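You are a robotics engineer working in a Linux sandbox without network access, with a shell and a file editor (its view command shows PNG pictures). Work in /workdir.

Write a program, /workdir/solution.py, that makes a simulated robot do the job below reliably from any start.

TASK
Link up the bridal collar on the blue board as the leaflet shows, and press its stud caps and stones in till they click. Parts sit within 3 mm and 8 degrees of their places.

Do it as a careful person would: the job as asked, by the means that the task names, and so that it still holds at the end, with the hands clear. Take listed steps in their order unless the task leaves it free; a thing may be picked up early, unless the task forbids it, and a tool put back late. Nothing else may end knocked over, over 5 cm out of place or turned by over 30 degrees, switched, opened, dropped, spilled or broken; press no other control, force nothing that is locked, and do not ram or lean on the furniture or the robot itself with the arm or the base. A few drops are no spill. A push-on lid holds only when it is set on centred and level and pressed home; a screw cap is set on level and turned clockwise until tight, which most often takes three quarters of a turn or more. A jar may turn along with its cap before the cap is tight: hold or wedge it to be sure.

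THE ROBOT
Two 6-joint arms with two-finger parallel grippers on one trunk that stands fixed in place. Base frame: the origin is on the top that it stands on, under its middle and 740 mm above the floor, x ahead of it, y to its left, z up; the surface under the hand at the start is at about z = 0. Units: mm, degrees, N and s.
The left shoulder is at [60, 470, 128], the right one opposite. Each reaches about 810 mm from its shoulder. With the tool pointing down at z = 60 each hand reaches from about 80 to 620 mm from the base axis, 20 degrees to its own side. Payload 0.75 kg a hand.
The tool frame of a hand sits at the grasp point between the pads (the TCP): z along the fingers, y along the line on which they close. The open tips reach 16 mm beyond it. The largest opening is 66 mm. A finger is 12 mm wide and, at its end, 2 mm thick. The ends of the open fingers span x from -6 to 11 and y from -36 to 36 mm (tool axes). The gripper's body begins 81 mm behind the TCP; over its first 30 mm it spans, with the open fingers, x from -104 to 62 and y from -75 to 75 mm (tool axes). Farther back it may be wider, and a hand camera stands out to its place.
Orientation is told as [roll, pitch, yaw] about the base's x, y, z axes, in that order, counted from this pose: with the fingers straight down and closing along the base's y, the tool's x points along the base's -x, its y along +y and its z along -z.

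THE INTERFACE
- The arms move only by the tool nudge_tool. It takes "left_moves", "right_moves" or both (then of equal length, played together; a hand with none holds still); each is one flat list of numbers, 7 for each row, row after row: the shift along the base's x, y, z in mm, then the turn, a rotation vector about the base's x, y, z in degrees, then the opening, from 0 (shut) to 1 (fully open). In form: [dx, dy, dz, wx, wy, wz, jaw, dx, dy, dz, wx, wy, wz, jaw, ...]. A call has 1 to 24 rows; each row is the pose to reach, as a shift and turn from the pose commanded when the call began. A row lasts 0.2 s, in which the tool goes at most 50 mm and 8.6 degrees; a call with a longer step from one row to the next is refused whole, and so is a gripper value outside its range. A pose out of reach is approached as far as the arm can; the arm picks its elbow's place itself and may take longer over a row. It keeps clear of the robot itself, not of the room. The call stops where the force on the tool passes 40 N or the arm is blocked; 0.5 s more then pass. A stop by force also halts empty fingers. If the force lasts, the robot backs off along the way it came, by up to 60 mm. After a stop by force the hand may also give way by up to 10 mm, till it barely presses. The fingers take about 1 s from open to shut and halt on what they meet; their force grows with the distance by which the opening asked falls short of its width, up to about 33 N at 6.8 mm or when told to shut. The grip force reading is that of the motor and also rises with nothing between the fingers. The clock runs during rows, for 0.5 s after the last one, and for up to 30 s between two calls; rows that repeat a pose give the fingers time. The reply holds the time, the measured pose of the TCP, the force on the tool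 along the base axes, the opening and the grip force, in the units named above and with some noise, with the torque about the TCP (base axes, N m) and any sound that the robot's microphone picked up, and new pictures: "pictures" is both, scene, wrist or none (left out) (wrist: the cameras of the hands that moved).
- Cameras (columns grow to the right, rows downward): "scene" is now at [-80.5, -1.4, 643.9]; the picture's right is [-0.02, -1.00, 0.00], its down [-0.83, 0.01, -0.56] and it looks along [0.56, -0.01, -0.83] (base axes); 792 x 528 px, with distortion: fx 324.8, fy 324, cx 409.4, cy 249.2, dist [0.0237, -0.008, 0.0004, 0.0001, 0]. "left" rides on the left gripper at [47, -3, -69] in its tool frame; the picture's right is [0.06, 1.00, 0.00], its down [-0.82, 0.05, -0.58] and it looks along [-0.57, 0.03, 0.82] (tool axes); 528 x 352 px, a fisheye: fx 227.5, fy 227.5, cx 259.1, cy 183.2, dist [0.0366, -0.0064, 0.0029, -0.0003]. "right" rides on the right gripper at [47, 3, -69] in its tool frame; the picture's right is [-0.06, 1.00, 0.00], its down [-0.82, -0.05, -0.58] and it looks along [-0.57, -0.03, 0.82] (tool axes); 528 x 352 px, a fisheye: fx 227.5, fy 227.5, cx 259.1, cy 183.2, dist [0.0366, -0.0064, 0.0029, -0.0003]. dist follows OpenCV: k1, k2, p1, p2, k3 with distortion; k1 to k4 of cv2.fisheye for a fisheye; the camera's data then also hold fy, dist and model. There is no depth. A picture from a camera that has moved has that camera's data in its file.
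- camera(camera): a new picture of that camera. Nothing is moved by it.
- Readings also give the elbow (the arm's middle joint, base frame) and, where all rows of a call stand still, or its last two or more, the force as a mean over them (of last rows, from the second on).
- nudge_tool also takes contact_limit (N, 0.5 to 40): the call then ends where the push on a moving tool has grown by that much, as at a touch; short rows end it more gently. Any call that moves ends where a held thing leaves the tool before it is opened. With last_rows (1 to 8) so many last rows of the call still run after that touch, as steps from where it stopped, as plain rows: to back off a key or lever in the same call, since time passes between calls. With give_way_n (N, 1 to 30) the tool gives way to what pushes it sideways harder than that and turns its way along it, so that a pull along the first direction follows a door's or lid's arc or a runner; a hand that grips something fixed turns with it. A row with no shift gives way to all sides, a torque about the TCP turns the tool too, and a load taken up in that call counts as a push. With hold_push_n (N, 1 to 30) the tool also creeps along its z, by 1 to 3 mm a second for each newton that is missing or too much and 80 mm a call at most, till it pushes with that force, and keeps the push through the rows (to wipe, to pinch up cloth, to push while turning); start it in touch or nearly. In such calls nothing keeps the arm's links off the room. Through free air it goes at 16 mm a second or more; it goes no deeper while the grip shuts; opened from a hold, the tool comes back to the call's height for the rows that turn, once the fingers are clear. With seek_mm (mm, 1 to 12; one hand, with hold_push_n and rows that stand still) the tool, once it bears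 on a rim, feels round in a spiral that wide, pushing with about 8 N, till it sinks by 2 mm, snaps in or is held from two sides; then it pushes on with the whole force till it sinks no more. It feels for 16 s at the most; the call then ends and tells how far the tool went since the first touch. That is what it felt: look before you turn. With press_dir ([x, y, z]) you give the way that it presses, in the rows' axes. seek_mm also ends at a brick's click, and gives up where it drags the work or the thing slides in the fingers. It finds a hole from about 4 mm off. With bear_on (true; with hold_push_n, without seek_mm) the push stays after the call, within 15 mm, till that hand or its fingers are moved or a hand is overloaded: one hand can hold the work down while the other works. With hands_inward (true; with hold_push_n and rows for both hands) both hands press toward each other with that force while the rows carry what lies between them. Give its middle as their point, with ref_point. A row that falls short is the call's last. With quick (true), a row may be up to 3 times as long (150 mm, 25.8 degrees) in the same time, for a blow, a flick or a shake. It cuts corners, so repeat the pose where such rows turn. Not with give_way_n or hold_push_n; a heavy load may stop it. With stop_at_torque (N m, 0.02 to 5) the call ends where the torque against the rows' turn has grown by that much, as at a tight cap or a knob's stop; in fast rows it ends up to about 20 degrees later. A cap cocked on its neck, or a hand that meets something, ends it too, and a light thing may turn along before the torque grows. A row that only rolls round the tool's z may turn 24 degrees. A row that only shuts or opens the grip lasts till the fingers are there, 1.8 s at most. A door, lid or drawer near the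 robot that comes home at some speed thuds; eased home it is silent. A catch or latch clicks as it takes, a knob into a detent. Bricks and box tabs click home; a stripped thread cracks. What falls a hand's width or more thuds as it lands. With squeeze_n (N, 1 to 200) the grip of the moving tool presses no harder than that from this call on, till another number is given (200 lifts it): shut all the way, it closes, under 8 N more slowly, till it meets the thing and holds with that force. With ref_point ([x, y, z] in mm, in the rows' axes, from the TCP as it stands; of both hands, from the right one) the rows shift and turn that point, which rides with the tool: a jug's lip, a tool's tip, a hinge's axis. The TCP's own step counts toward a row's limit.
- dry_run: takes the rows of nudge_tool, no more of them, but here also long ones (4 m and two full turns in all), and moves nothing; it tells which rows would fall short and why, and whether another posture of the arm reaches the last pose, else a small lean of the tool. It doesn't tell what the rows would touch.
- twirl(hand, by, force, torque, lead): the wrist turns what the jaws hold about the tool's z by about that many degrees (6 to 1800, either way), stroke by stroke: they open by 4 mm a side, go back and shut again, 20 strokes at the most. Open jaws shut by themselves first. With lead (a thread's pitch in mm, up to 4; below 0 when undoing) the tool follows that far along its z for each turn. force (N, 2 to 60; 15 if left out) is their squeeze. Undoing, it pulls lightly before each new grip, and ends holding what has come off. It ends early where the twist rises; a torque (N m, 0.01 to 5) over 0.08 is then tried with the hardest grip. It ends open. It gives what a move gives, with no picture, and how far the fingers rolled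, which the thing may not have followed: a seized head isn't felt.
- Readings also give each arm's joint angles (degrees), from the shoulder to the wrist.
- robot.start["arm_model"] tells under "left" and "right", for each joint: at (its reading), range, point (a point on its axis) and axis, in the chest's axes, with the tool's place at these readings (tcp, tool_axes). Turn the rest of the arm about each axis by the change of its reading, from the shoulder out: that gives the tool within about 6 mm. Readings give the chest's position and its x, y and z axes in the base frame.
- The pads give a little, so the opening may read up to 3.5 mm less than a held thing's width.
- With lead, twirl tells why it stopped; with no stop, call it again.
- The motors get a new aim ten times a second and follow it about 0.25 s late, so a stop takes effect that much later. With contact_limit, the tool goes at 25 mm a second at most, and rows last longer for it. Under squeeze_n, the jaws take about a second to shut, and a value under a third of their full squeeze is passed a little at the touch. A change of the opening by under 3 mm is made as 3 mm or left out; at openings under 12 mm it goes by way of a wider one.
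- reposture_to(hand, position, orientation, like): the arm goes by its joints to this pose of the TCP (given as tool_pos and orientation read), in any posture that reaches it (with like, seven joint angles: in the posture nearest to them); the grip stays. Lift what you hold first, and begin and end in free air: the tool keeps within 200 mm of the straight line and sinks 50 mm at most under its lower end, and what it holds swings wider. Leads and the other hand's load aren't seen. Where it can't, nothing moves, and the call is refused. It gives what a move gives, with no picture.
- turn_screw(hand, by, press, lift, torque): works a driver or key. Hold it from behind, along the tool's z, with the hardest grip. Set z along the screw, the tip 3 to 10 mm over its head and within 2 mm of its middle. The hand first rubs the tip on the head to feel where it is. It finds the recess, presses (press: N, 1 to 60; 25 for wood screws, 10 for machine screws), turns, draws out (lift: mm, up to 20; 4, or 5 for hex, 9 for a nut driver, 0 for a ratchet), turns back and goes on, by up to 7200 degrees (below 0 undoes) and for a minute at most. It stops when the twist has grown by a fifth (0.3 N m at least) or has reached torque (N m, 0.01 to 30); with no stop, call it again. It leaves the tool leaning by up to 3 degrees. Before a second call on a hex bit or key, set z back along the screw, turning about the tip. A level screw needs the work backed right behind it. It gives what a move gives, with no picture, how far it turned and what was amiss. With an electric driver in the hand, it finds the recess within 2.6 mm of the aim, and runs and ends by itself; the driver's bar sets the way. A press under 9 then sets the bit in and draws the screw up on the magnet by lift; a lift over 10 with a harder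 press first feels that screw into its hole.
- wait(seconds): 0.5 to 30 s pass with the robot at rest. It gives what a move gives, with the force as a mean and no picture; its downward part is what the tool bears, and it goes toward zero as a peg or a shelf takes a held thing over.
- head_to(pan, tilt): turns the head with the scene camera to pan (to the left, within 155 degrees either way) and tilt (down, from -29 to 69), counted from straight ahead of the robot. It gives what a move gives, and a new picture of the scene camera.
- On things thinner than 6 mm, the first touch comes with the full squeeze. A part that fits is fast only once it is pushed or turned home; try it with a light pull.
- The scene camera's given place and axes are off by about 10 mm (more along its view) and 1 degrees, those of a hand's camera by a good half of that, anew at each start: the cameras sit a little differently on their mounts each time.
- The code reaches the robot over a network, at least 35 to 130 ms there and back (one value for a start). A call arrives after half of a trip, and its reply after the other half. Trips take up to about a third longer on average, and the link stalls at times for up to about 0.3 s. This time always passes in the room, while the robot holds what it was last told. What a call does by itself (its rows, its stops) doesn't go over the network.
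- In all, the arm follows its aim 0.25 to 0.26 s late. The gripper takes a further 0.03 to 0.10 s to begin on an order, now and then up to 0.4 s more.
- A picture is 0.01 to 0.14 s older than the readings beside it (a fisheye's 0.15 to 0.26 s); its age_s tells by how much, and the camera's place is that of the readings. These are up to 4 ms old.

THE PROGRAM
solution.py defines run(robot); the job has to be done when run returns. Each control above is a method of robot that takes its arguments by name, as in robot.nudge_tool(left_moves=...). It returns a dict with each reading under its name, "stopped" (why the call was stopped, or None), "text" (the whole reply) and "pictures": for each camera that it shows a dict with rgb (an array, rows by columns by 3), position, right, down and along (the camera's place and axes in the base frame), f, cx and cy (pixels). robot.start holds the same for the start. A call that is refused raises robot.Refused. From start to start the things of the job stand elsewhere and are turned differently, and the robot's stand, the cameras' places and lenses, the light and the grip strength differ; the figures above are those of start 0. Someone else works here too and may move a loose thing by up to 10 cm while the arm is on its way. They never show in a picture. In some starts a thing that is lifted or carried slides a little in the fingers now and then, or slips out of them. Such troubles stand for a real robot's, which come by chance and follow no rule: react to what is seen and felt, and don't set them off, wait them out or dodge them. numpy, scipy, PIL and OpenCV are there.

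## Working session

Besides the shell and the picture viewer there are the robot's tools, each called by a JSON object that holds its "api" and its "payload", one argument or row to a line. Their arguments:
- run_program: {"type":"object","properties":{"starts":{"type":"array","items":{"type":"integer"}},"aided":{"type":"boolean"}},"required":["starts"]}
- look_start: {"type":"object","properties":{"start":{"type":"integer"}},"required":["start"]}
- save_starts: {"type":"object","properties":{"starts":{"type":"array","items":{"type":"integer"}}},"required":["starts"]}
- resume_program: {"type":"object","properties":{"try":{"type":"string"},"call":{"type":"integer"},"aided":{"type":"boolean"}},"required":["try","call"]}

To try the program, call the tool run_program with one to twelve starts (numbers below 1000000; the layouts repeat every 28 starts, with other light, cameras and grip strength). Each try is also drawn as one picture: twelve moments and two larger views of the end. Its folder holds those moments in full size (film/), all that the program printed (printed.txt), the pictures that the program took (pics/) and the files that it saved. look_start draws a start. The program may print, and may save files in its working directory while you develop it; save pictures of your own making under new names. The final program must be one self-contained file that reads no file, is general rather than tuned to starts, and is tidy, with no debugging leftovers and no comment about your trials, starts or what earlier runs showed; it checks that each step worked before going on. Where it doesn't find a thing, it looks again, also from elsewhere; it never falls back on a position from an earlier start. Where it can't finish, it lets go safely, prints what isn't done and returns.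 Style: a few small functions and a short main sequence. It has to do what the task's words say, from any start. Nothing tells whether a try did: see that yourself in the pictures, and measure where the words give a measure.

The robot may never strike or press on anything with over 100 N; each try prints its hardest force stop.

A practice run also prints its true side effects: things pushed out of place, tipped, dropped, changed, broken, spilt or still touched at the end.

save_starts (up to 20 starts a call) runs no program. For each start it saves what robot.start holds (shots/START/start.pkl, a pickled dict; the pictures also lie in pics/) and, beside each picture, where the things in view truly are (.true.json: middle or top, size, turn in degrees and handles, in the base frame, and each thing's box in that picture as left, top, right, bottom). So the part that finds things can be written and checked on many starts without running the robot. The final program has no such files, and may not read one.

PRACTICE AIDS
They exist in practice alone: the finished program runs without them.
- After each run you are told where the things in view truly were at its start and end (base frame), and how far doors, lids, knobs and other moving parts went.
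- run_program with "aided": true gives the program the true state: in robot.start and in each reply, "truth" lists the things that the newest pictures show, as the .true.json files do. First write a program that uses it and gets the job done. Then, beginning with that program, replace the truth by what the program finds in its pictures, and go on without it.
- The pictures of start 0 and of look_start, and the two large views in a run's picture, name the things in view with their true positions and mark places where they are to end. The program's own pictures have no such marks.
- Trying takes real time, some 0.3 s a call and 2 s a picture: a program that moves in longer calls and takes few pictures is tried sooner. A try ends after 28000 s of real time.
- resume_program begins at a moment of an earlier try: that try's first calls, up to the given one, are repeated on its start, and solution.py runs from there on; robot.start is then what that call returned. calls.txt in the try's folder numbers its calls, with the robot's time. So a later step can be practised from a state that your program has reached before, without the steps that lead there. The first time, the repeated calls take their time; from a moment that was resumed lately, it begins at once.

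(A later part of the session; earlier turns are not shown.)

```bash
cd /workdir && cat t_plan.py t_scene.py summ.py pic.py dev.py
```

```text
# kinematic dry run of the whole job on saved starts
exec(open('dev.py').read())
def note(*a): pass
for f in 'e_bench f_fetch g_job'.split(): exec(open(f'src/{f}.py').read())
N={'long pendant plate':PENDANT,'left end plate':LEFT_END,'right end plate':RIGHT_END,'link plate':LINK,'stud cap':CAP,'red cabochon':RED,'white cabochon':WHITE,'green cabochon':GREEN,'blue cabochon':BLUE}
OFF={PENDANT:(0.5,32.5),LINK:(-.5,13),RIGHT_END:(-16,8),LEFT_END:(16,8)}
def fake(i):
    class R: start=pickle.load(open(f'shots/{i}/start.pkl','rb')); Refused=KeyError
    b=Bench(R); c=geo.load(f'shots/{i}/pics/000_scene.png'); T=geo.campose(c)
    v=View(c,T); v=View(c,T,grey_of(v,-330)); B,sh=spot_board(v); b.board=flat(*B[:2,3],FELT_HEIGHT,yaw_of(B)); v.T=b.board@inv(B)@v.T; b.leaflets=spot_leaflets(v,b.board)
    tr=json.load(open(f'shots/{i}/pics/000_scene.true.json'))['things']
    th=[(N[t['name']],flat(*t['centre'][:2],0,t['yaw'])@flat(*OFF.get(N[t['name']],(0,0)))) for t in tr if t['name'] in N]
    if i==27 and len(th)<16: th.append((BLUE,flat(97,-599,0)))
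    return b,th
ST={}
def follow(s,path,free=True):
    b=ST['b']; tall=np.r_[b.leaflets,ring((0,0,0),35,range(0,330,15))]
    for q in path:
        H=s.hand(q); c=clearance(H,s.opening,near(tall,H)); r=np.linalg.norm((H[:3,3]-s.shoulder)[:2])
        if c<ST['min'][0]: ST['min']=(round(c),ST['step'],s.side,H[:3,3].round())
        ST['q']=np.maximum(ST['q'],abs(q)); ST['n']+=1
    s.q=s.aim=path[-1]
Arm.follow=follow; Arm.bear=lambda s,T,f:(follow(s,[s.joints(T)]),setattr(s,'clicks',s.clicks+1))
Arm.seek=lambda s,w:None
def so(s,o): s.opening=min(o,66); s.width=s.opening
Arm.set_opening=so; Arm.look=lambda s,masked=True:ST['v']; Arm.holds=lambda s:s.part is not None and s.opening==0
class V:
    def without(s,*a): return s
ST['v']=V(); measure=lambda v,p,T:T; check_hold=lambda *a,**k:True; Bench.refresh=lambda *a:0; Bench.board_in=lambda s,v:s.board
def find(bench,part,places):
    T=bench.last_spot
    if T is None:
        bench.make_way(); k=[j for j,(p,_) in enumerate(ST['th']) if p is part][0]; T=ST['th'].pop(k)[1]
    cl=np.concatenate([np.zeros((0,3))]+[np.insert(carry(S,np.insert(p.rim,2,0,1))[:,:2],2,12,1) for p,S in ST['th'] if apart(S,T)<120])
    c,held,arm,g=plan(bench,bench.arms,part,T,places); look_from(bench,arm,backed(T@inv(held),60))
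    c,held,arm,g=plan(bench,[arm],part,T,places,cl)
    ST['relay']+=g is not places
    if c>16 or tilt_of(held)>21: print('    ',part.name,T[:3,3].round(),arm.side,round(c,1),'lean',round(tilt_of(held)),'direct' if g is places else 'relay')
    return arm,T,cl
if __name__=='__main__':
  for i in range(int(sys.argv[1]),int(sys.argv[2])):
    b,th=fake(i); ST.update(b=b,th=th,min=(999,),q=np.zeros(6),n=0,relay=0); t=time.time()
    for st in list_steps(b)[3:]:
        ST['step']=st[0]
        try: st[1](b,*st[2:])
        except (Trouble,IndexError) as e: print('    FAIL',st[0],e)
        b.last_spot=b.arms[0].part=b.arms[1].part=None; b.arms[0].clicks=b.arms[1].clicks=0
    print(i,'board',b.board[:2,3].round(),'relays',ST['relay'],'min',ST['min'],'qmax',ST['q'].round(),'cpu',round(time.time()-t),flush=True)
import geo, json, time, sys
for f in 'a_head b_parts c_sight'.split(): exec(open(f'src/{f}.py').read())
from mont import mont
np.set_printoptions(precision=2,suppress=True,linewidth=200)
N={'long pendant plate':PENDANT,'left end plate':LEFT_END,'right end plate':RIGHT_END,'link plate':LINK,'stud cap':CAP,'red cabochon':RED,'white cabochon':WHITE,'green cabochon':GREEN,'blue cabochon':BLUE}
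OFF={PENDANT:(0.5,32.5),LINK:(-.5,13),RIGHT_END:(-16,8),LEFT_END:(16,8)}
ims=[]
for i in range(int(sys.argv[1]),int(sys.argv[2])):
    c=geo.load(f'shots/{i}/pics/000_scene.png'); T=geo.campose(c)
    v=View(c,T,1); grey=np.nanmedian(v.from_above((300,-330,0),(150,120),4)[1],(0,1)); v=View(c,T,grey)
    B,sh=spot_board(v); tr=json.load(open(f'shots/{i}/pics/000_scene.true.json'))['things']
    out=[]; Bl=flat(*B[:2,3],FELT_HEIGHT,yaw_of(B)); v.T=Bl@inv(B)@v.T; e=gap(B,Bl); B=Bl; L=spot_leaflets(v,B); F=L[L[:,2]==0]; errs=[]
    for n,p in N.items():
        true=[flat(*t['centre'][:2],0,t['yaw'])@flat(*OFF.get(p,(0,0))) for t in tr if t['name']==n]
        C=(spot_plate if isinstance(p,Plate) else spot_round)(v,p,(290,0,0),(340,680))
        C=[(s,S) for s,S in C if not ((abs(F[:,1]-S[1,3])<5)&(F[:,0]<S[0,3])).any()]
        errs+=[min(np.linalg.norm(gap(S,t)[:2]) for s,S in C) for t in true]
        hit=[any(np.linalg.norm(gap(S,t)[:2])<48 and (isinstance(p,Round) or abs(gap(S,t)[5])<20) for t in true) for s,S in C]
        ok=all(hit[:len(true)])
        out.append(n[:2]+('' if ok else '!!')+' %.2f/%.2f'%(min([s for (s,S),h in zip(C,hit) if h]+[9]),max([s for (s,S),h in zip(C,hit) if not h]+[0])))
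    print(i,B[:2,3].round(),round(yaw_of(B),1),round(sh,2),e[2:5].round(1),int(np.median(errs)),int(max(errs)),' '.join(out))
    L=spot_leaflets(v,B); im=c['rgb'].copy()
    for u in v.pixels(L[L[:,2]%90==0]): cv2.circle(im,tuple(u.round().astype(int)),1,(255,0,0),-1)
    ims.append(im[:,:,::-1])
mont(ims[:12],3,'v/a.png',0.65)
# summary of tries: python summ.py 022
import sys,glob,re,numpy as np
for d in sorted(glob.glob(f'runs/{sys.argv[1]}_*'),key=lambda d:int(d.split('start')[1])):
    L=open(d+'/notes.txt').read().split('\n')
    def vec(l,k=0): return np.array(re.findall(r'\[([-\d. e+]+)\]',l[l.index(']')+1:])[k].split(),float)
    gz=[vec(l)[2] for l in L if ' at grasp' in l]
    lands=[];n=0
    for l in L:
        if ' land ' in l: n+=1
        elif n: lands.append(n); n=0
    laid=[vec(l) for l in L if ' laid ' in l]
    hs=[float(l.split(']')[-1].split()[0]) for l in L if ' in hand' in l]
    sl=[l[:110] for l in L if ' in hand' in l and float(l.split(']')[-1].split()[0])>.65 and (np.abs(vec(l)[:3]).max()>1.5 or np.abs(vec(l)[3:]).max()>3)]
    print(d[5:],'grasp z %.1f..%.1f'%(min(gz),max(gz)),'lands',lands,'laid max %.1f mm %.1f deg'%(max(np.hypot(*v[:2]) for v in laid),max(abs(v[5]) for v in laid)),'low holds',sum(h<.65 for h in hs))
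    for l in sl: print('     ',l)
# python pic.py out cols scale run:call[:crop x,y,half] ...
exec(open('dev.py').read())
ims=[];RS={}
for a in sys.argv[4:]:
    p=a.split(':'); R=RS.get(p[0]) or RS.setdefault(p[0],Run(p[0])); im=cv2.imread(R.file[int(p[1])])
    if len(p)>2:
        x,y,h=map(int,p[2].split(',')); im=cv2.resize(im[max(y-h,0):y+h,max(x-h*3//2,0):x+h*3//2],(528,352),interpolation=cv2.INTER_CUBIC)
    elif im.shape[1]>528: im=cv2.resize(im,(528,352),interpolation=cv2.INTER_AREA)
    cv2.putText(im,a,(3,13),0,.45,(0,255,255)); ims.append(im)
mont(ims,int(sys.argv[2]),sys.argv[1],float(sys.argv[3]))
import geo, json, time, sys, glob, pickle
for f in 'a_head b_parts c_sight d_arm'.split(): exec(open(f'src/{f}.py').read())
from mont import mont
from plot import plot
np.set_printoptions(precision=2,suppress=True,linewidth=200)
SH={p.name:p for p in (PENDANT,LEFT_END,RIGHT_END,LINK,CAP,WHITE,RED,BLUE,GREEN)}; SH.update(line=MARKS,blue=FELT_EDGE,dark=finger_edges(66))
def show(v,items,centre=None,half=60,scale=4,gain=110):
    im=np.clip(v.rgb*gain,0,255).astype(np.uint8); im[...,2][v.hidden>0]//=2
    im=cv2.resize(im,None,fx=scale,fy=scale,interpolation=cv2.INTER_CUBIC)
    for k,(shape,T) in enumerate(items):
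        P=shape if isinstance(shape,np.ndarray) else shape.outline(carry(inv(T),v.T[:3,3]))[0]
        for u in v.pixels(carry(T,P)): cv2.circle(im,tuple(((u+.5)*scale-.5).round().astype(int)),1,[(255,0,255),(0,255,255),(255,255,255)][k%3],-1)
    if centre is not None:
        im=cv2.getRectSubPix(im,(2*half*scale,)*2,tuple(float(round(a)) for a in (v.pixels(centre)+.5)*scale))
    return im[:,:,::-1].copy()
class Run:
    def __init__(s,n):
        s.dir=min(glob.glob(f'runs/{n}*'),key=len); s.log=pickle.load(open(s.dir+'/log.pkl','rb')); s.fits=pickle.load(open(s.dir+'/fits.pkl','rb'))
        fs=[f for f in sorted(glob.glob(s.dir+'/pics/*.png'),key=lambda f:int(f.split('/')[-1].split('_')[0])) if not f.split('/')[-1].startswith('000_')]
        cs=[i for i,l in enumerate(s.log) if i for c in l[2]['pictures']]; s.file=dict(zip(cs,fs))
    def view(s,f,k=0):
        v=View(geo.load(s.file[f['calls'][k]]),f['poses'][k],f['grey'][k]); v.hidden=cv2.imdecode(f['hidden'][k],0); return v
    def tile(s,f,half=None,size=300):
        sh=SH[f['shape']]; half=half or (30 if isinstance(sh,Round) else 100); v=s.view(f,-1)
        im=show(v,[(sh,f['T'])],carry(f['T'],(0,0,6) if isinstance(sh,Round) else (0,-15,0)),half,max(1,round(size/2/half))); im=cv2.resize(im,(size,size),interpolation=cv2.INTER_AREA)
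        cv2.putText(im,'%d %s %.2f'%(f['calls'][-1],f['by'],f['share']),(3,13),0,.45,(0,255,255)); return im
    def joints(s,side):
        class R: start=dict(s.log[0][2],pictures={side:s.log[0][2]['pictures'][side]})
        A=Arm(R,side); C=A.forward(A.q)@pose(TOOL_POINT); out=[]
        for i,(name,kw,r) in enumerate(s.log):
            if side+'_moves' in kw:
                for m in np.array(kw[side+'_moves']).reshape(-1,7):
                    T=C.copy(); T[:3,:3]=pose(turn=m[3:6])[:3,:3]@C[:3,:3]; T[:3,3]+=m[:3]
                C=T; A.read(r); out.append((i,A.inverse(C@pose(-TOOL_POINT)),A.q.copy(),r))
                if r['stopped']: C=A.forward(A.q)@pose(TOOL_POINT)
        return A,out
```

View /workdir/start0/pics/000_scene.png

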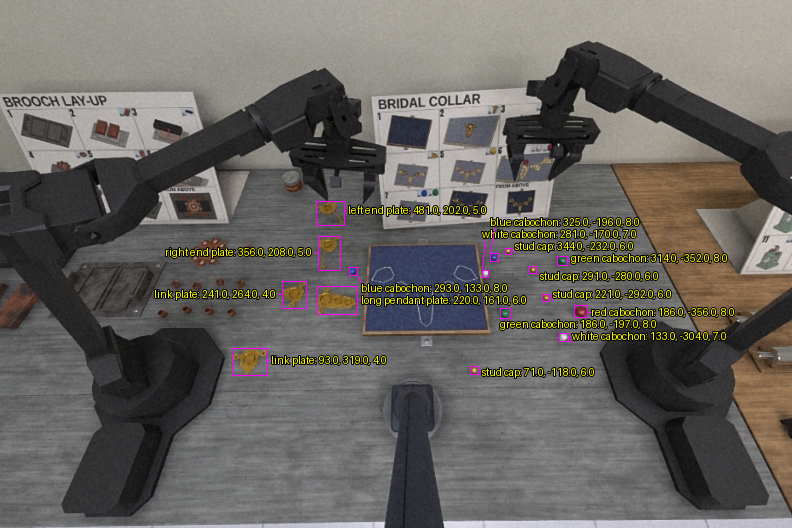

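```bash
cd /workdir && (timeout 550 python t_plan.py 0 14 > /tmp/p1.txt 2>&1 &) ; timeout 550 python t_plan.py 14 28 > /tmp/p2.txt 2>&1; sleep 5; cat /tmp/p1.txt /tmp/p2.txt | cut -c1-190
```

```text
     white stone [ 281. -170.    0.] right 36.8 lean 0 direct
0 board [258. -40.] relays 2 min (13, 'press in a stud cap on the right end', 'right', array([ 344., -232.,   13.])) qmax [ 88.  44. 156.   0.  94. 135.] cpu 8
1 board [253. -32.] relays 3 min (6, 'press in a white stone on the pendant', 'right', array([ 392., -131.,    6.])) qmax [ 75.  48. 158.  10. 103. 135.] cpu 9
2 board [258. -24.] relays 2 min (8, 'press in a stud cap on the right end', 'right', array([ 411., -144.,    5.])) qmax [ 96.  52. 150.  10. 102. 165.] cpu 8
3 board [246. -31.] relays 2 min (8, 'press in a stud cap on the pendant', 'right', array([ 408., -196.,   14.])) qmax [102.  52. 150.  25. 102. 160.] cpu 12
4 board [258. -24.] relays 3 min (4, 'press in a stud cap on the left end', 'right', array([ 383., -165.,    4.])) qmax [ 88.  47. 148.   0. 101. 123.] cpu 11
5 board [260.   8.] relays 2 min (2, 'press in a white stone on the pendant', 'left', array([86.,  3., 24.])) qmax [ 98.  52. 148.  22. 105. 165.] cpu 15
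     red stone [ 553. -317.    0.] right 21.0 lean 28 relay
6 board [312. -46.] relays 3 min (1, 'press in a blue stone on the left end', 'left', array([ 126., -109.,   70.])) qmax [ 84.  52. 151.  35. 108.  94.] cpu 15
7 board [303. -34.] relays 3 min (11, 'press in a stud cap on the right end', 'right', array([ 429., -197.,    5.])) qmax [ 78.  50. 153.   8. 101. 158.] cpu 11
8 board [291. -91.] relays 2 min (2, 'lay the pendant', 'right', array([120., 114.,  70.])) qmax [ 85.  52. 158.  16.  97. 155.] cpu 10
9 board [256. -17.] relays 2 min (3, 'press in a blue stone on the right end', 'right', array([ 474., -266.,   15.])) qmax [ 86.  53. 157.  10. 100. 137.] cpu 7
10 board [204. -62.] relays 1 min (4, 'press in a blue stone on the left end', 'right', array([ 361., -232.,   20.])) qmax [110.  54. 153.  12. 107. 165.] cpu 5
11 board [325. -67.] relays 4 min (9, 'press in a stud cap on the pendant', 'right', array([ 490., -364.,   70.])) qmax [ 80.  52. 152.  24. 108. 109.] cpu 11
12 board [296. -80.] relays 1 min (8, 'press in a white stone on the pendant', 'right', array([ 452., -131.,   16.])) qmax [ 87.  52. 139.  22. 107. 125.] cpu 8
     white stone [382.  87.   0.] left 22.1 lean 0 direct
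     green stone [ 70. -35.   0.] right 19.3 lean 28 relay
13 board [262. -25.] relays 4 min (0, 'press in a white stone on the pendant', 'left', array([382.,  87.,  15.])) qmax [ 84.  52. 152.  39. 101. 135.] cpu 13
14 board [263.  14.] relays 3 min (7, 'press in a stud cap on the pendant', 'right', array([105.,  -4.,  22.])) qmax [ 94.  52. 150.  25.  98. 166.] cpu 13
15 board [256. -31.] relays 3 min (7, 'press in a green stone on the left link', 'right', array([ 407., -181.,   16.])) qmax [ 90.  46. 151.  19. 105. 147.] cpu 10
16 board [298. -85.] relays 3 min (5, 'press in a stud cap on the pendant', 'right', array([ 446., -230.,    5.])) qmax [ 92.  46. 155.   9.  93. 144.] cpu 7
17 board [300. -28.] relays 3 min (5, 'press in a blue stone on the right end', 'right', array([ 443., -198.,    7.])) qmax [ 89.  53. 149.  16. 108. 144.] cpu 11
18 board [ 309. -101.] relays 2 min (6, 'press in a green stone on the left link', 'right', array([ 454., -132.,    6.])) qmax [100.  52. 153.   9. 108. 135.] cpu 8
19 board [259. -38.] relays 2 min (6, 'press in a stud cap on the right end', 'right', array([ 405., -206.,    5.])) qmax [106.  53. 152.  25. 107. 161.] cpu 12
20 board [249.   9.] relays 2 min (5, 'press in a blue stone on the left end', 'left', array([392.,  99.,   7.])) qmax [ 93.  49. 151.  11.  93. 156.] cpu 11
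     stud cap [ 527. -362.    0.] right 24.6 lean 35 relay
21 board [283. -73.] relays 4 min (6, 'lay the right link', 'left', array([ 34., 115.,  70.])) qmax [106.  55. 158.  40. 102. 150.] cpu 13
22 board [294. -75.] relays 3 min (12, 'press in a stud cap on the pendant', 'right', array([ 420., -266.,    4.])) qmax [ 82.  46. 152.   0. 103. 117.] cpu 9
     blue stone [ 100. -367.    0.] right 25.4 lean 35 relay
23 board [262. -38.] relays 3 min (4, 'press in a stud cap on the pendant', 'right', array([403., -96.,   4.])) qmax [102.  44. 144.  11. 109. 165.] cpu 9
24 board [ 272. -127.] relays 3 min (9, 'lay the left end', 'left', array([456.,  99.,   4.])) qmax [ 92.  50. 156.   1. 102. 162.] cpu 8
25 board [257.   6.] relays 3 min (6, 'press in a blue stone on the right end', 'right', array([ 393., -111.,    6.])) qmax [ 99.  45. 154.  12. 108. 135.] cpu 10
26 board [ 288. -174.] relays 1 min (5, 'press in a green stone on the right link', 'right', array([ 431., -344.,    6.])) qmax [ 91.  52. 154.  25. 104. 165.] cpu 9
     left end plate [455.  68.   0.] left 17.0 lean 20 relay
     white stone [ 526. -475.    0.] right 19.4 lean 28 relay
27 board [ 302. -194.] relays 3 min (2, 'press in a white stone on the pendant', 'right', array([ 526., -475.,   17.])) qmax [ 81.  49. 157.  33. 101. 163.] cpu 13
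```

{"api": "run_program", "payload": {
  "starts": [35,46,5,26,27]
}}

```text
start 35: the program ran to its end; ended at 789 s after 524 calls; force stops 0; side effects: none; picture: runs/029_start35/film.png
truly, at the start (base frame, mm): long pendant plate middle [183.0, 138.0, 6.0], turned 140.0 degrees; left end plate middle [505.0, 304.0, 5.0], turned 66.0 degrees; right end plate middle [377.0, 190.0, 5.0], turned -82.0 degrees; link plate middle [192.0, 259.0, 4.0], turned -114.0 degrees; link plate middle [307.0, 320.0, 4.0], turned -20.0 degrees; stud cap middle [125.0, -161.0, 6.0], turned -150.0 degrees; stud cap middle [289.0, -271.0, 6.0], turned 96.0 degrees; stud cap middle [429.0, -197.0, 6.0], turned 123.0 degrees; stud cap middle [356.0, -267.0, 6.0], turned 111.0 degrees; red cabochon middle [294.0, -226.0, 8.0], turned -115.0 degrees; white cabochon middle [420.0, -297.0, 7.0], turned -51.0 degrees; white cabochon middle [160.0, -185.0, 7.0], turned -129.0 degrees; green cabochon middle [346.0, -325.0, 8.0], turned 42.0 degrees; green cabochon middle [181.0, -406.0, 8.0], turned -137.0 degrees; blue cabochon middle [480.0, -315.0, 8.0], turned 139.0 degrees; blue cabochon middle [233.0, -213.0, 8.0], turned 36.0 degrees
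truly, at the end (base frame, mm): long pendant plate middle [247.0, -30.0, 22.0], turned -90.0 degrees; left end plate middle [341.0, 68.0, 21.0], turned -152.0 degrees; right end plate middle [341.0, -127.0, 21.0], turned -30.0 degrees; link plate middle [282.0, -85.0, 20.0], turned -56.0 degrees; link plate middle [281.0, 25.0, 20.0], turned -124.0 degrees; stud cap middle [277.0, -3.0, 26.0], turned -166.0 degrees; stud cap middle [277.0, -56.0, 26.0], turned 156.0 degrees; stud cap middle [307.0, 41.0, 26.0], turned 135.0 degrees; stud cap middle [307.0, -100.0, 26.0], turned 127.0 degrees; red cabochon middle [272.0, -30.0, 26.0], turned -115.0 degrees; white cabochon middle [245.0, -30.0, 25.0], turned -21.0 degrees; white cabochon middle [222.0, -30.0, 25.0], turned 170.0 degrees; green cabochon middle [286.0, -82.0, 26.0], turned 120.0 degrees; green cabochon middle [285.0, 23.0, 26.0], turned 56.0 degrees; blue cabochon middle [326.0, 60.0, 26.0], turned 166.0 degrees; blue cabochon middle [326.0, -119.0, 26.0], turned 81.0 degrees
[480] REPLY t=717.5 ['the right tool went since the first touch: [0.5, 0.2, -4.8]', 'heard: snap', 'stopped in row 2 (right hand): it sank and bears again, or is held from two sides; the commanded pose is now the measured one']
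The collar is done.
cpu 28.9

start 46: the program ran to its end; ended at 874 s after 560 calls; force stops 3, the hardest at 52 N; side effects: none; picture: runs/029_start46/film.png
truly, at the start (base frame, mm): long pendant plate middle [95.0, 97.0, 6.0], turned 50.0 degrees; left end plate middle [484.0, 272.0, 5.0], turned -9.0 degrees; right end plate middle [338.0, 164.0, 5.0], turned -93.0 degrees; link plate middle [203.0, 238.0, 4.0], turned 153.0 degrees; link plate middle [216.0, 128.0, 4.0], turned -145.0 degrees; stud cap middle [149.0, -13.0, 6.0], turned -136.0 degrees; stud cap middle [82.0, -130.0, 6.0], turned -95.0 degrees; stud cap middle [36.0, -335.0, 6.0], turned 180.0 degrees; stud cap middle [307.0, -246.0, 6.0], turned 91.0 degrees; red cabochon middle [448.0, -299.0, 8.0], turned -15.0 degrees; white cabochon middle [311.0, -291.0, 7.0], turned 77.0 degrees; white cabochon middle [293.0, -442.0, 7.0], turned 61.0 degrees; green cabochon middle [148.0, -123.0, 8.0], turned 118.0 degrees; green cabochon middle [454.0, -132.0, 8.0], turned 108.0 degrees; blue cabochon middle [177.0, -281.0, 8.0], turned 61.0 degrees; blue cabochon middle [324.0, -401.0, 8.0], turned -78.0 degrees
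truly, at the end (base frame, mm): long pendant plate middle [246.0, -81.0, 22.0], turned -91.0 degrees; left end plate middle [341.0, 16.0, 21.0], turned -154.0 degrees; right end plate middle [341.0, -177.0, 21.0], turned -26.0 degrees; link plate middle [281.0, -25.0, 20.0], turned -122.0 degrees; link plate middle [280.0, -137.0, 20.0], turned -57.0 degrees; stud cap middle [278.0, -55.0, 26.0], turned -152.0 degrees; stud cap middle [277.0, -107.0, 26.0], turned -52.0 degrees; stud cap middle [306.0, -152.0, 26.0], turned 139.0 degrees; stud cap middle [306.0, -9.0, 26.0], turned 100.0 degrees; red cabochon middle [271.0, -81.0, 26.0], turned -32.0 degrees; white cabochon middle [244.0, -80.0, 25.0], turned 44.0 degrees; white cabochon middle [221.0, -80.0, 25.0], turned 59.0 degrees; green cabochon middle [285.0, -134.0, 26.0], turned 149.0 degrees; green cabochon middle [285.0, -28.0, 26.0], turned -14.0 degrees; blue cabochon middle [326.0, -170.0, 26.0], turned 110.0 degrees; blue cabochon middle [326.0, 9.0, 26.0], turned -23.0 degrees

[515] REPLY t=805.4 ['stops so far: 3, the hardest at 52 N']
[517] REPLY t=807.4 ['stops so far: 3, the hardest at 52 N']
[518] REPLY t=809.0 ['stops so far: 3, the hardest at 52 N']
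[519] REPLY t=810.2 ['stops so far: 3, the hardest at 52 N']
[520] REPLY t=811.8 ['stops so far: 3, the hardest at 52 N']
[521] REPLY t=813.0 ['stops so far: 3, the hardest at 52 N']
[522] REPLY t=814.3 ['stops so far: 3, the hardest at 52 N']
[523] REPLY t=815.7 ['stops so far: 3, the hardest at 52 N']
[524] REPLY t=817.1 ['heard: snap', 'stops so far: 3, the hardest at 52 N']
[525] REPLY t=818.7 ['stops so far: 3, the hardest at 52 N']
[526] REPLY t=823.9 ['stops so far: 3, the hardest at 52 N']
[528] REPLY t=829.6 ['stops so far: 3, the hardest at 52 N']
[529] REPLY t=833.4 ['stops so far: 3, the hardest at 52 N']
[531] REPLY t=835.0 ['stops so far: 3, the hardest at 52 N']
[532] REPLY t=836.0 ['stops so far: 3, the hardest at 52 N']
[533] REPLY t=837.0 ['stops so far: 3, the hardest at 52 N']
[534] REPLY t=837.9 ['stops so far: 3, the hardest at 52 N']
[535] REPLY t=838.9 ['stops so far: 3, the hardest at 52 N']
[536] REPLY t=839.9 ['stops so far: 3, the hardest at 52 N']
[537] REPLY t=840.9 ['stops so far: 3, the hardest at 52 N']
[539] REPLY t=842.1 ['stops so far: 3, the hardest at 52 N']
[540] REPLY t=843.3 ['stops so far: 3, the hardest at 52 N']
[542] REPLY t=844.8 ['stops so far: 3, the hardest at 52 N']
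[543] REPLY t=850.2 ['stops so far: 3, the hardest at 52 N']
[544] REPLY t=851.1 ['stops so far: 3, the hardest at 52 N']
[545] REPLY t=852.1 ['stops so far: 3, the hardest at 52 N']
[547] REPLY t=854.3 ['stops so far: 3, the hardest at 52 N']
[548] REPLY t=855.3 ['stops so far: 3, the hardest at 52 N']
[549] REPLY t=857.1 ['stops so far: 3, the hardest at 52 N']
[550] REPLY t=858.2 ['stops so far: 3, the hardest at 52 N']
[551] REPLY t=859.8 ['stops so far: 3, the hardest at 52 N']
[552] REPLY t=861.2 ['stops so far: 3, the hardest at 52 N']
[553] REPLY t=862.6 ['stops so far: 3, the hardest at 52 N']
[554] REPLY t=864.0 ['heard: snap', 'stops so far: 3, the hardest at 52 N']
[555] REPLY t=865.7 ['stops so far: 3, the hardest at 52 N']
[556] REPLY t=866.9 ['stops so far: 3, the hardest at 52 N']
[557] REPLY t=868.5 ['stops so far: 3, the hardest at 52 N']
[558] REPLY t=872.2 ['stops so far: 3, the hardest at 52 N']
[559] REPLY t=873.0 ['stops so far: 3, the hardest at 52 N']
[560] REPLY t=873.8 ['stops so far: 3, the hardest at 52 N']
The collar is done.
cpu 38.9

start 5: the program ran to its end; ended at 788 s after 504 calls; force stops 0; side effects: none; picture: runs/029_start5/film.png
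truly, at the start (base frame, mm): long pendant plate middle [14.0, 121.0, 6.0], turned 155.0 degrees; left end plate middle [444.0, 329.0, 5.0], turned 6.0 degrees; right end plate middle [244.0, 232.0, 5.0], turned -112.0 degrees; link plate middle [71.0, 264.0, 4.0], turned 36.0 degrees; link plate middle [290.0, 343.0, 4.0], turned 101.0 degrees; stud cap middle [345.0, -164.0, 6.0], turned -101.0 degrees; stud cap middle [336.0, -328.0, 6.0], turned 26.0 degrees; stud cap middle [98.0, -270.0, 6.0], turned 13.0 degrees; stud cap middle [90.0, -64.0, 6.0], turned -141.0 degrees; red cabochon middle [388.0, -130.0, 8.0], turned 62.0 degrees; white cabochon middle [60.0, -222.0, 7.0], turned 66.0 degrees; white cabochon middle [86.0, 3.0, 7.0], turned 36.0 degrees; green cabochon middle [165.0, -238.0, 8.0], turned 30.0 degrees; green cabochon middle [170.0, -185.0, 8.0], turned 168.0 degrees; blue cabochon middle [272.0, -287.0, 8.0], turned 103.0 degrees; blue cabochon middle [212.0, -185.0, 8.0], turned -120.0 degrees
truly, at the end (base frame, mm): long pendant plate middle [196.0, 20.0, 22.0], turned -91.0 degrees; left end plate middle [291.0, 116.0, 21.0], turned -155.0 degrees; right end plate middle [291.0, -77.0, 21.0], turned -26.0 degrees; link plate middle [230.0, -37.0, 20.0], turned -58.0 degrees; link plate middle [231.0, 76.0, 20.0], turned -121.0 degrees; stud cap middle [255.0, 91.0, 26.0], turned -106.0 degrees; stud cap middle [255.0, -52.0, 26.0], turned 60.0 degrees; stud cap middle [227.0, -7.0, 26.0], turned 27.0 degrees; stud cap middle [227.0, 46.0, 27.0], turned 172.0 degrees; red cabochon middle [221.0, 20.0, 26.0], turned -164.0 degrees; white cabochon middle [194.0, 20.0, 25.0], turned -9.0 degrees; white cabochon middle [171.0, 20.0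, 25.0], turned 34.0 degrees; green cabochon middle [234.0, -34.0, 26.0], turned 77.0 degrees; green cabochon middle [235.0, 73.0, 26.0], turned 105.0 degrees; blue cabochon middle [276.0, 110.0, 26.0], turned 97.0 degrees; blue cabochon middle [276.0, -70.0, 26.0], turned -71.0 degrees
The collar is done.
cpu 35.1

start 26: the program ran to its end; ended at 878 s after 541 calls; force stops 0; side effects: none; picture: runs/029_start26/film.png
truly, at the start (base frame, mm): long pendant plate middle [50.0, -118.0, 6.0], turned 8.0 degrees; left end plate middle [435.0, 5.0, 5.0], turned -103.0 degrees; right end plate middle [306.0, 44.0, 5.0], turned 160.0 degrees; link plate middle [187.0, 93.0, 4.0], turned -94.0 degrees; link plate middle [335.0, 166.0, 4.0], turned -165.0 degrees; stud cap middle [141.0, -170.0, 6.0], turned -43.0 degrees; stud cap middle [129.0, -216.0, 6.0], turned -20.0 degrees; stud cap middle [381.0, -348.0, 6.0], turned -62.0 degrees; stud cap middle [424.0, -388.0, 6.0], turned 92.0 degrees; red cabochon middle [370.0, -525.0, 8.0], turned 32.0 degrees; white cabochon middle [354.0, -28.0, 7.0], turned -25.0 degrees; white cabochon middle [451.0, -247.0, 7.0], turned 99.0 degrees; green cabochon middle [431.0, -344.0, 8.0], turned 72.0 degrees; green cabochon middle [115.0, -352.0, 8.0], turned 66.0 degrees; blue cabochon middle [265.0, -556.0, 8.0], turned -132.0 degrees; blue cabochon middle [455.0, -467.0, 8.0], turned 161.0 degrees
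truly, at the end (base frame, mm): long pendant plate middle [246.0, -180.0, 22.0], turned -90.0 degrees; left end plate middle [341.0, -84.0, 21.0], turned -157.0 degrees; right end plate middle [340.0, -276.0, 21.0], turned -23.0 degrees; link plate middle [279.0, -236.0, 20.0], turned -60.0 degrees; link plate middle [279.0, -124.0, 20.0], turned -121.0 degrees; stud cap middle [277.0, -206.0, 26.0], turned -12.0 degrees; stud cap middle [277.0, -153.0, 26.0], turned -20.0 degrees; stud cap middle [304.0, -253.0, 26.0], turned -39.0 degrees; stud cap middle [304.0, -107.0, 27.0], turned -94.0 degrees; red cabochon middle [271.0, -180.0, 26.0], turned 93.0 degrees; white cabochon middle [244.0, -180.0, 25.0], turned -100.0 degrees; white cabochon middle [221.0, -180.0, 25.0], turned 24.0 degrees; green cabochon middle [283.0, -126.0, 26.0], turned 41.0 degrees; green cabochon middle [283.0, -234.0, 26.0], turned 111.0 degrees; blue cabochon middle [325.0, -270.0, 26.0], turned -125.0 degrees; blue cabochon middle [325.0, -90.0, 26.0], turned 48.0 degrees
[120] REPLY t=214.3 ['the right tool went since the first touch: [-0.7, -3.4, -3.2]', 'stopped in row 2 (right hand): it sank and bears again, or is held from two sides; the commanded pose is now the measured one']
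[188] REPLY t=310.4 ['stopped in row 1 (right hand): the held thing left the tool; the commanded pose is now the measured one']
[188] TROUBLE the right arm was stopped: stopped in row 1 (right hand): the held thing left the tool; the commanded pose is now the measured one
[470] REPLY t=776.5 ['the right tool went since the first touch: [0.2, -0.1, -1.3]', 'heard: snap', 'stopped in row 2 (right hand): it sank and bears again, or is held from two sides; the commanded pose is now the measured one']
The collar is done.
cpu 29.7

start 27: the program ran to its end; ended at 770 s after 501 calls; force stops 0; side effects: none; picture: runs/029_start27/film.png
truly, at the start (base frame, mm): long pendant plate middle [136.0, -12.0, 6.0], turned -158.0 degrees; left end plate middle [446.0, 84.0, 5.0], turned -87.0 degrees; right end plate middle [269.0, 10.0, 5.0], turned -70.0 degrees; link plate middle [267.0, 151.0, 4.0], turned -72.0 degrees; link plate middle [356.0, 90.0, 4.0], turned 89.0 degrees; stud cap middle [120.0, -291.0, 6.0], turned -49.0 degrees; stud cap middle [207.0, -432.0, 6.0], turned -75.0 degrees; stud cap middle [431.0, -629.0, 6.0], turned 45.0 degrees; stud cap middle [254.0, -358.0, 6.0], turned -6.0 degrees; red cabochon middle [157.0, -370.0, 8.0], turned 161.0 degrees; white cabochon middle [457.0, -496.0, 7.0], turned -69.0 degrees; white cabochon middle [526.0, -475.0, 7.0], turned 107.0 degrees; green cabochon middle [361.0, -453.0, 8.0], turned -83.0 degrees; green cabochon middle [291.0, -390.0, 8.0], turned -172.0 degrees; blue cabochon middle [97.0, -599.0, 8.0], turned 67.0 degrees; blue cabochon middle [411.0, -504.0, 8.0], turned -116.0 degrees
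truly, at the end (base frame, mm): long pendant plate middle [247.0, -180.0, 22.0], turned -90.0 degrees; left end plate middle [341.0, -83.0, 21.0], turned -153.0 degrees; right end plate middle [341.0, -276.0, 21.0], turned -24.0 degrees; link plate middle [279.0, -236.0, 20.0], turned -59.0 degrees; link plate middle [281.0, -125.0, 20.0], turned -123.0 degrees; stud cap middle [277.0, -154.0, 26.0], turned -48.0 degrees; stud cap middle [304.0, -252.0, 26.0], turned -54.0 degrees; stud cap middle [306.0, -109.0, 26.0], turned 139.0 degrees; stud cap middle [277.0, -207.0, 26.0], turned 53.0 degrees; red cabochon middle [272.0, -180.0, 26.0], turned 159.0 degrees; white cabochon middle [222.0, -180.0, 25.0], turned -39.0 degrees; white cabochon middle [245.0, -180.0, 25.0], turned -164.0 degrees; green cabochon middle [285.0, -127.0, 26.0], turned -25.0 degrees; green cabochon middle [284.0, -233.0, 26.0], turned -81.0 degrees; blue cabochon middle [326.0, -90.0, 26.0], turned -162.0 degrees; blue cabochon middle [325.0, -270.0, 26.0], turned -127.0 degrees
[306] TROUBLE the stud cap is no longer there
The collar is done.
cpu 43.3
```

```bash
cd /workdir && grep -v "stops so far: [0-9], the hardest at [0-9]* N'\]$" runs/029_start46/notes.txt | grep -n -i -B14 -A10 "TROUBLE" | cut -c1-260 | head -150
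```

```text
206-[308] refresh left end [0. 0. 0. 0. 0. 0.] 0.0
207-[308] refresh right link [-0.39  0.36  0.   -0.03  0.01  0.36] 0.97
208-[308] refresh left link [-0.08  0.31  0.04  0.05  0.   -0.47] 0.97
209-[310] land [0. 0.] [-0.29 -0.54  1.15  0.05  0.11 -0.2 ] [1.  2.4 5.4]
210-[314] bear 4 [ 1.03  1.07  1.18  0.33 -0.22 -0.12] [ 2.3  4.6 12.6] False
211-[315] bear 11 [ 0.91  1.11  0.67  0.43 -0.22 -0.11] [ 2.5  5.3 17.7] False
212-[316]   t=475.1 ['heard: snap']
213-[316] bear 16 [ 0.7  -0.06  0.49  0.24 -0.11 -0.21] [ 1.6  2.5 19.7] True
214-[319] loose white stone [(np.float32(0.95), 282.0, -472.0, 0.0), (np.float32(0.61), 576.0, 721.0, 0.0)]
215-[319] plan white stone right 0.41 lean 0.0 direct
216-[321] loose white stone []
217-[323] loose white stone [(np.float32(0.95), 282.0, -472.0, 0.0), (np.float32(0.63), 576.0, 721.0, 0.0)]
218-[323] plan white stone left 10.08 lean 10.0 relay
219-[324] REPLY t=490.4 ['stops so far: 1, the hardest at 40 N', 'stopped in row 18 (left hand): the force on the tool passed its limit at 40 N (the readings are from after the stop); the commanded pose is now the measured one']
220:[324] TROUBLE the left arm was stopped: stopped in row 18 (left hand): the force on the tool passed its limit at 40 N (the readings are from after the stop); the commanded pose is now the measured one
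221-[328] loose white stone [(np.float32(0.96), 282.0, -472.0, 0.0)]
222-[328] plan white stone right 0.41 lean 0.0 direct
223-[330] loose white stone []
224-[332] loose white stone [(np.float32(0.96), 282.0, -472.0, 0.0), (np.float32(0.6), 590.0, 739.0, 0.0)]
225-[332] plan white stone left 12.3 lean 10.0 relay
226-[333] REPLY t=506.4 ['stops so far: 2, the hardest at 42 N', 'stopped in row 18 (left hand): the force on the tool passed its limit at 42 N (the readings are from after the stop); the commanded pose is now the measured one']
227:[333] TROUBLE the left arm was stopped: stopped in row 18 (left hand): the force on the tool passed its limit at 42 N (the readings are from after the stop); the commanded pose is now the measured one
228-[337] loose white stone [(np.float32(0.97), 282.0, -472.0, 0.0), (np.float32(0.63), 570.0, 715.0, 0.0)]
229-[337] plan white stone right 0.41 lean 0.0 direct
230-[339] loose white stone []
231-[341] loose white stone [(np.float32(0.96), 282.0, -472.0, 0.0), (np.float32(0.64), 572.0, 715.0, 0.0)]
232-[341] plan white stone left 9.76 lean 0.0 relay
233-[343] REPLY t=524.7 ['stops so far: 3, the hardest at 52 N', 'stopped in row 3 (left hand): the force on the tool passed its limit at 52 N (the readings are from after the stop); the commanded pose is now the measured one']
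234:[343] TROUBLE the left arm was stopped: stopped in row 3 (left hand): the force on the tool passed its limit at 52 N (the readings are from after the stop); the commanded pose is now the measured one
235-[351] loose white stone [(np.float32(0.97), 282.0, -472.0, 0.0)]
236-[351] plan white stone right 0.41 lean 0.0 direct
237-[353] loose white stone []
238-[355] loose white stone [(np.float32(0.96), 282.0, -472.0, 0.0)]
239-[356] loose white stone [(np.float32(0.98), 282.0, -472.0, 0.0)]
240-[358] loose white stone []
241-[360] loose white stone []
242-[362] loose white stone []
243-[364] loose white stone []
244-[367] loose white stone []
245-[369] loose white stone []
246-[371] loose white stone []
247-[373] loose white stone []
248-[376] loose white stone [(np.float32(0.59), 262.0, -165.0, 16.0)]
249-[376] plan white stone right 0.37 lean 0.0 direct
250-[378] loose white stone [(np.float32(0.68), 170.0, -107.0, 0.0), (np.float32(0.63), 215.0, -110.0, 16.0)]
251-[378] measure white stone [ 169.65 -108.29    0.      0.      0.      0.  ] 0.6
252-[378] plan white stone right 9.63 lean 0.0 direct
253-[381] measure white stone [ 172.   -109.07    0.      0.      0.      0.  ] 0.43
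254:[381] TROUBLE the white stone is no longer there
255-[387] plan white stone right 4.43 lean 0.0 direct
256-[390] loose white stone [(np.float32(1.21), 227.0, -103.0, 16.0), (np.float32(0.85), 170.0, -105.0, 0.0)]
257-[390] measure white stone [ 224.68 -101.64   16.      0.      0.      0.  ] 0.62
258-[390] plan white stone right 23.37 lean 0.0 direct
259-[393] measure white stone [ 225.06 -101.76   16.      0.      0.      0.  ] 0.37
260:[393] TROUBLE the white stone is no longer there
261-[399] plan white stone right 23.37 lean 0.0 direct
262-[402] loose white stone []
263-[405] loose white stone [(np.float32(0.96), 282.0, -472.0, 0.0), (np.float32(0.64), 561.0, 712.0, 0.0)]
264-[405] plan white stone right 0.41 lean 0.0 direct
265-[407] loose white stone [(np.float32(0.74), 281.0, -466.0, 0.0)]
266-[407] measure white stone [ 280.51 -466.8     0.      0.      0.      0.  ] 0.95
267-[407] plan white stone right 0.4 lean 0.0 direct
268-[411] measure white stone [ 281.02 -466.56    0.      0.      0.      0.  ] 1.0
269-[413] at grasp [ 0.43  0.32 -0.09  0.13 -0.08 -0.02]
270-[414] in hand white stone [-0.3  -0.08 -0.01 -0.    0.    0.  ] 1.0 10.9
```

View /workdir/runs/029_start46/film.png

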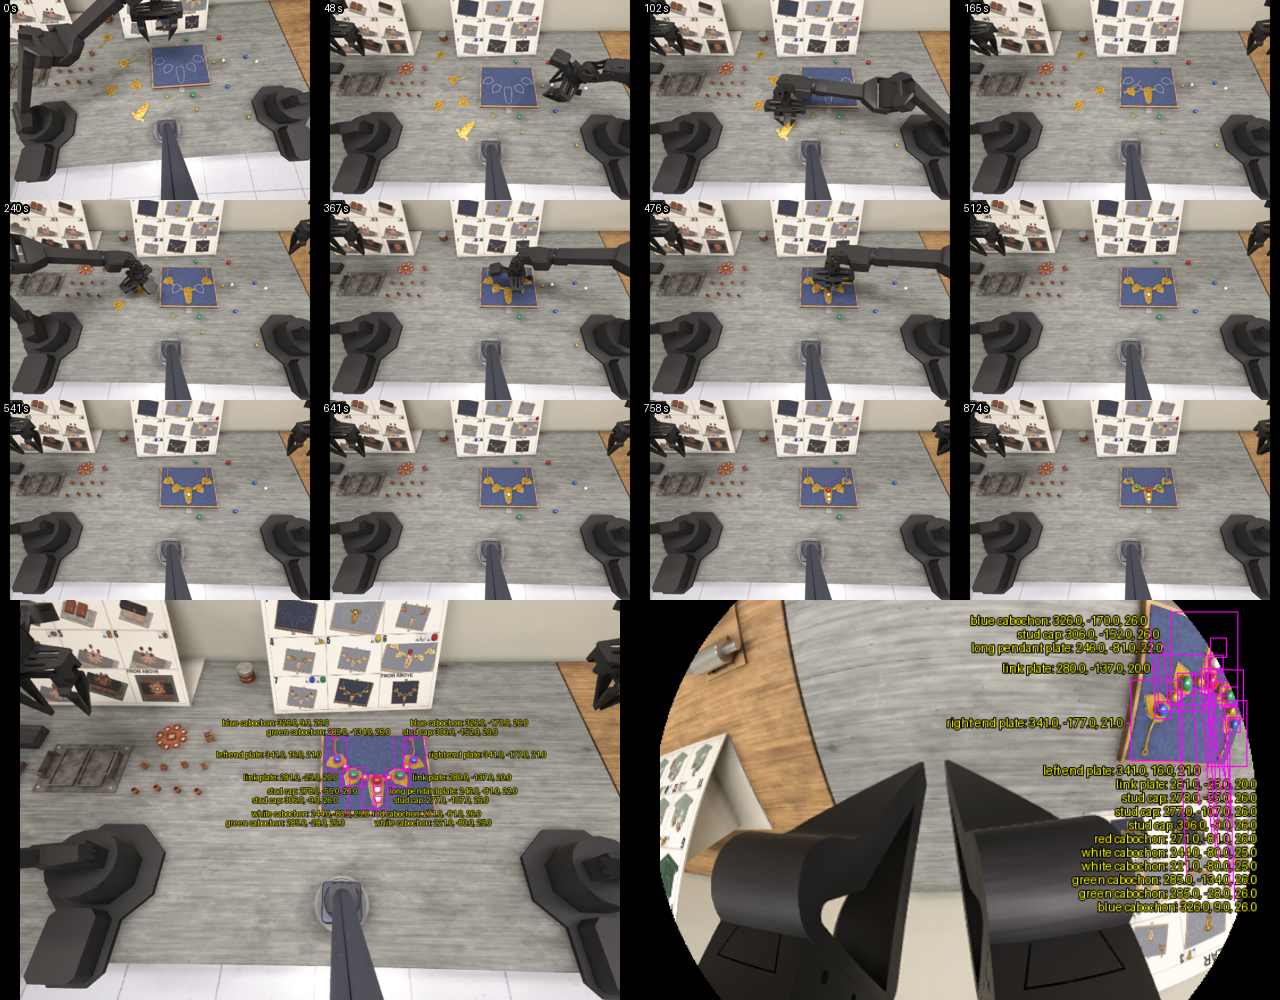

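```bash
cd /workdir && python pic.py v/a.png 3 0.9 029_start46:319 029_start46:321 029_start46:330 029_start46:407 029_start46:378 029_start46:390 && cat t12.py t14.py
```

```text
exec(open('dev.py').read())
import re
for d in sorted(glob.glob('runs/02[1267]_*')):
    R=Run(d[5:]+'/' if 0 else d[5:]) if len(glob.glob(d+'*'))==1 else None
    if R is None:
        R=Run.__new__(Run); R.fits=pickle.load(open(d+'/fits.pkl','rb')); R.log=pickle.load(open(d+'/log.pkl','rb'))
    g={}
    for f in R.fits:
        c=f['calls'][0]; cam=list(R.log[c][2]['pictures'])[0]; g[cam]=f['grey'][0]
    N=open(d+'/notes.txt').read().split('\n'); out=[]
    for name in ('white stone','stud cap','green stone','blue stone','red stone'):
        s={}
        for l in N:
            m=re.match(r'\[(\d+)\] loose '+name+r' \[\((?:np.float\d+\()?([\d.]+)',l)
            if m: s.setdefault(list(R.log[int(m[1])][2]['pictures'])[0][0]=='s',[]).append(float(m[2]))
        out.append(name[:2]+' '+'/'.join('%.2f'%min(s[k]) if k in s else ' -  ' for k in (True,False)))
    print('%-12s'%d[5:],' '.join('%s%3d'%(k[0],g[k].max()) for k in sorted(g)),' '.join(out))
exec(open('dev.py').read())
import warnings; warnings.simplefilter('ignore')
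for n in sys.argv[1:]:
    R=Run(n); out={}
    for f in R.fits:
        p=SH[f['shape']]
        if p.glare is not None and f['by'] in ('measure','check_hold','refresh','<genexpr>') and (f['share']>0.6 or n.endswith('46')):
            v=R.view(f); T,s=fit(v,p,f['start'],f['spread'],(6,3,3,2,2))
            g=p.glare; p.glare=None; T0,s0=fit(v,p,f['start'],f['spread'],(6,3,3,2,2)); 
            a0=max([0]+[h[0] for h in spot_round(v,p,T[:3,3],40)]) if p is WHITE and f['by']=='measure' else 0
            p.glare=g
            a=max([0]+[h[0] for h in spot_round(v,p,T[:3,3],40)]) if p is WHITE and f['by']=='measure' else 0
            if abs(s-s0)>0.06 or np.linalg.norm(gap(T,T0)[:3])>0.35 or abs(a-a0)>.05: print(n,f['calls'],p.name,f['by'],'%.2f > %.2f'%(s0,s),gap(T,T0),'%.2f > %.2f'%(a0,a))
```

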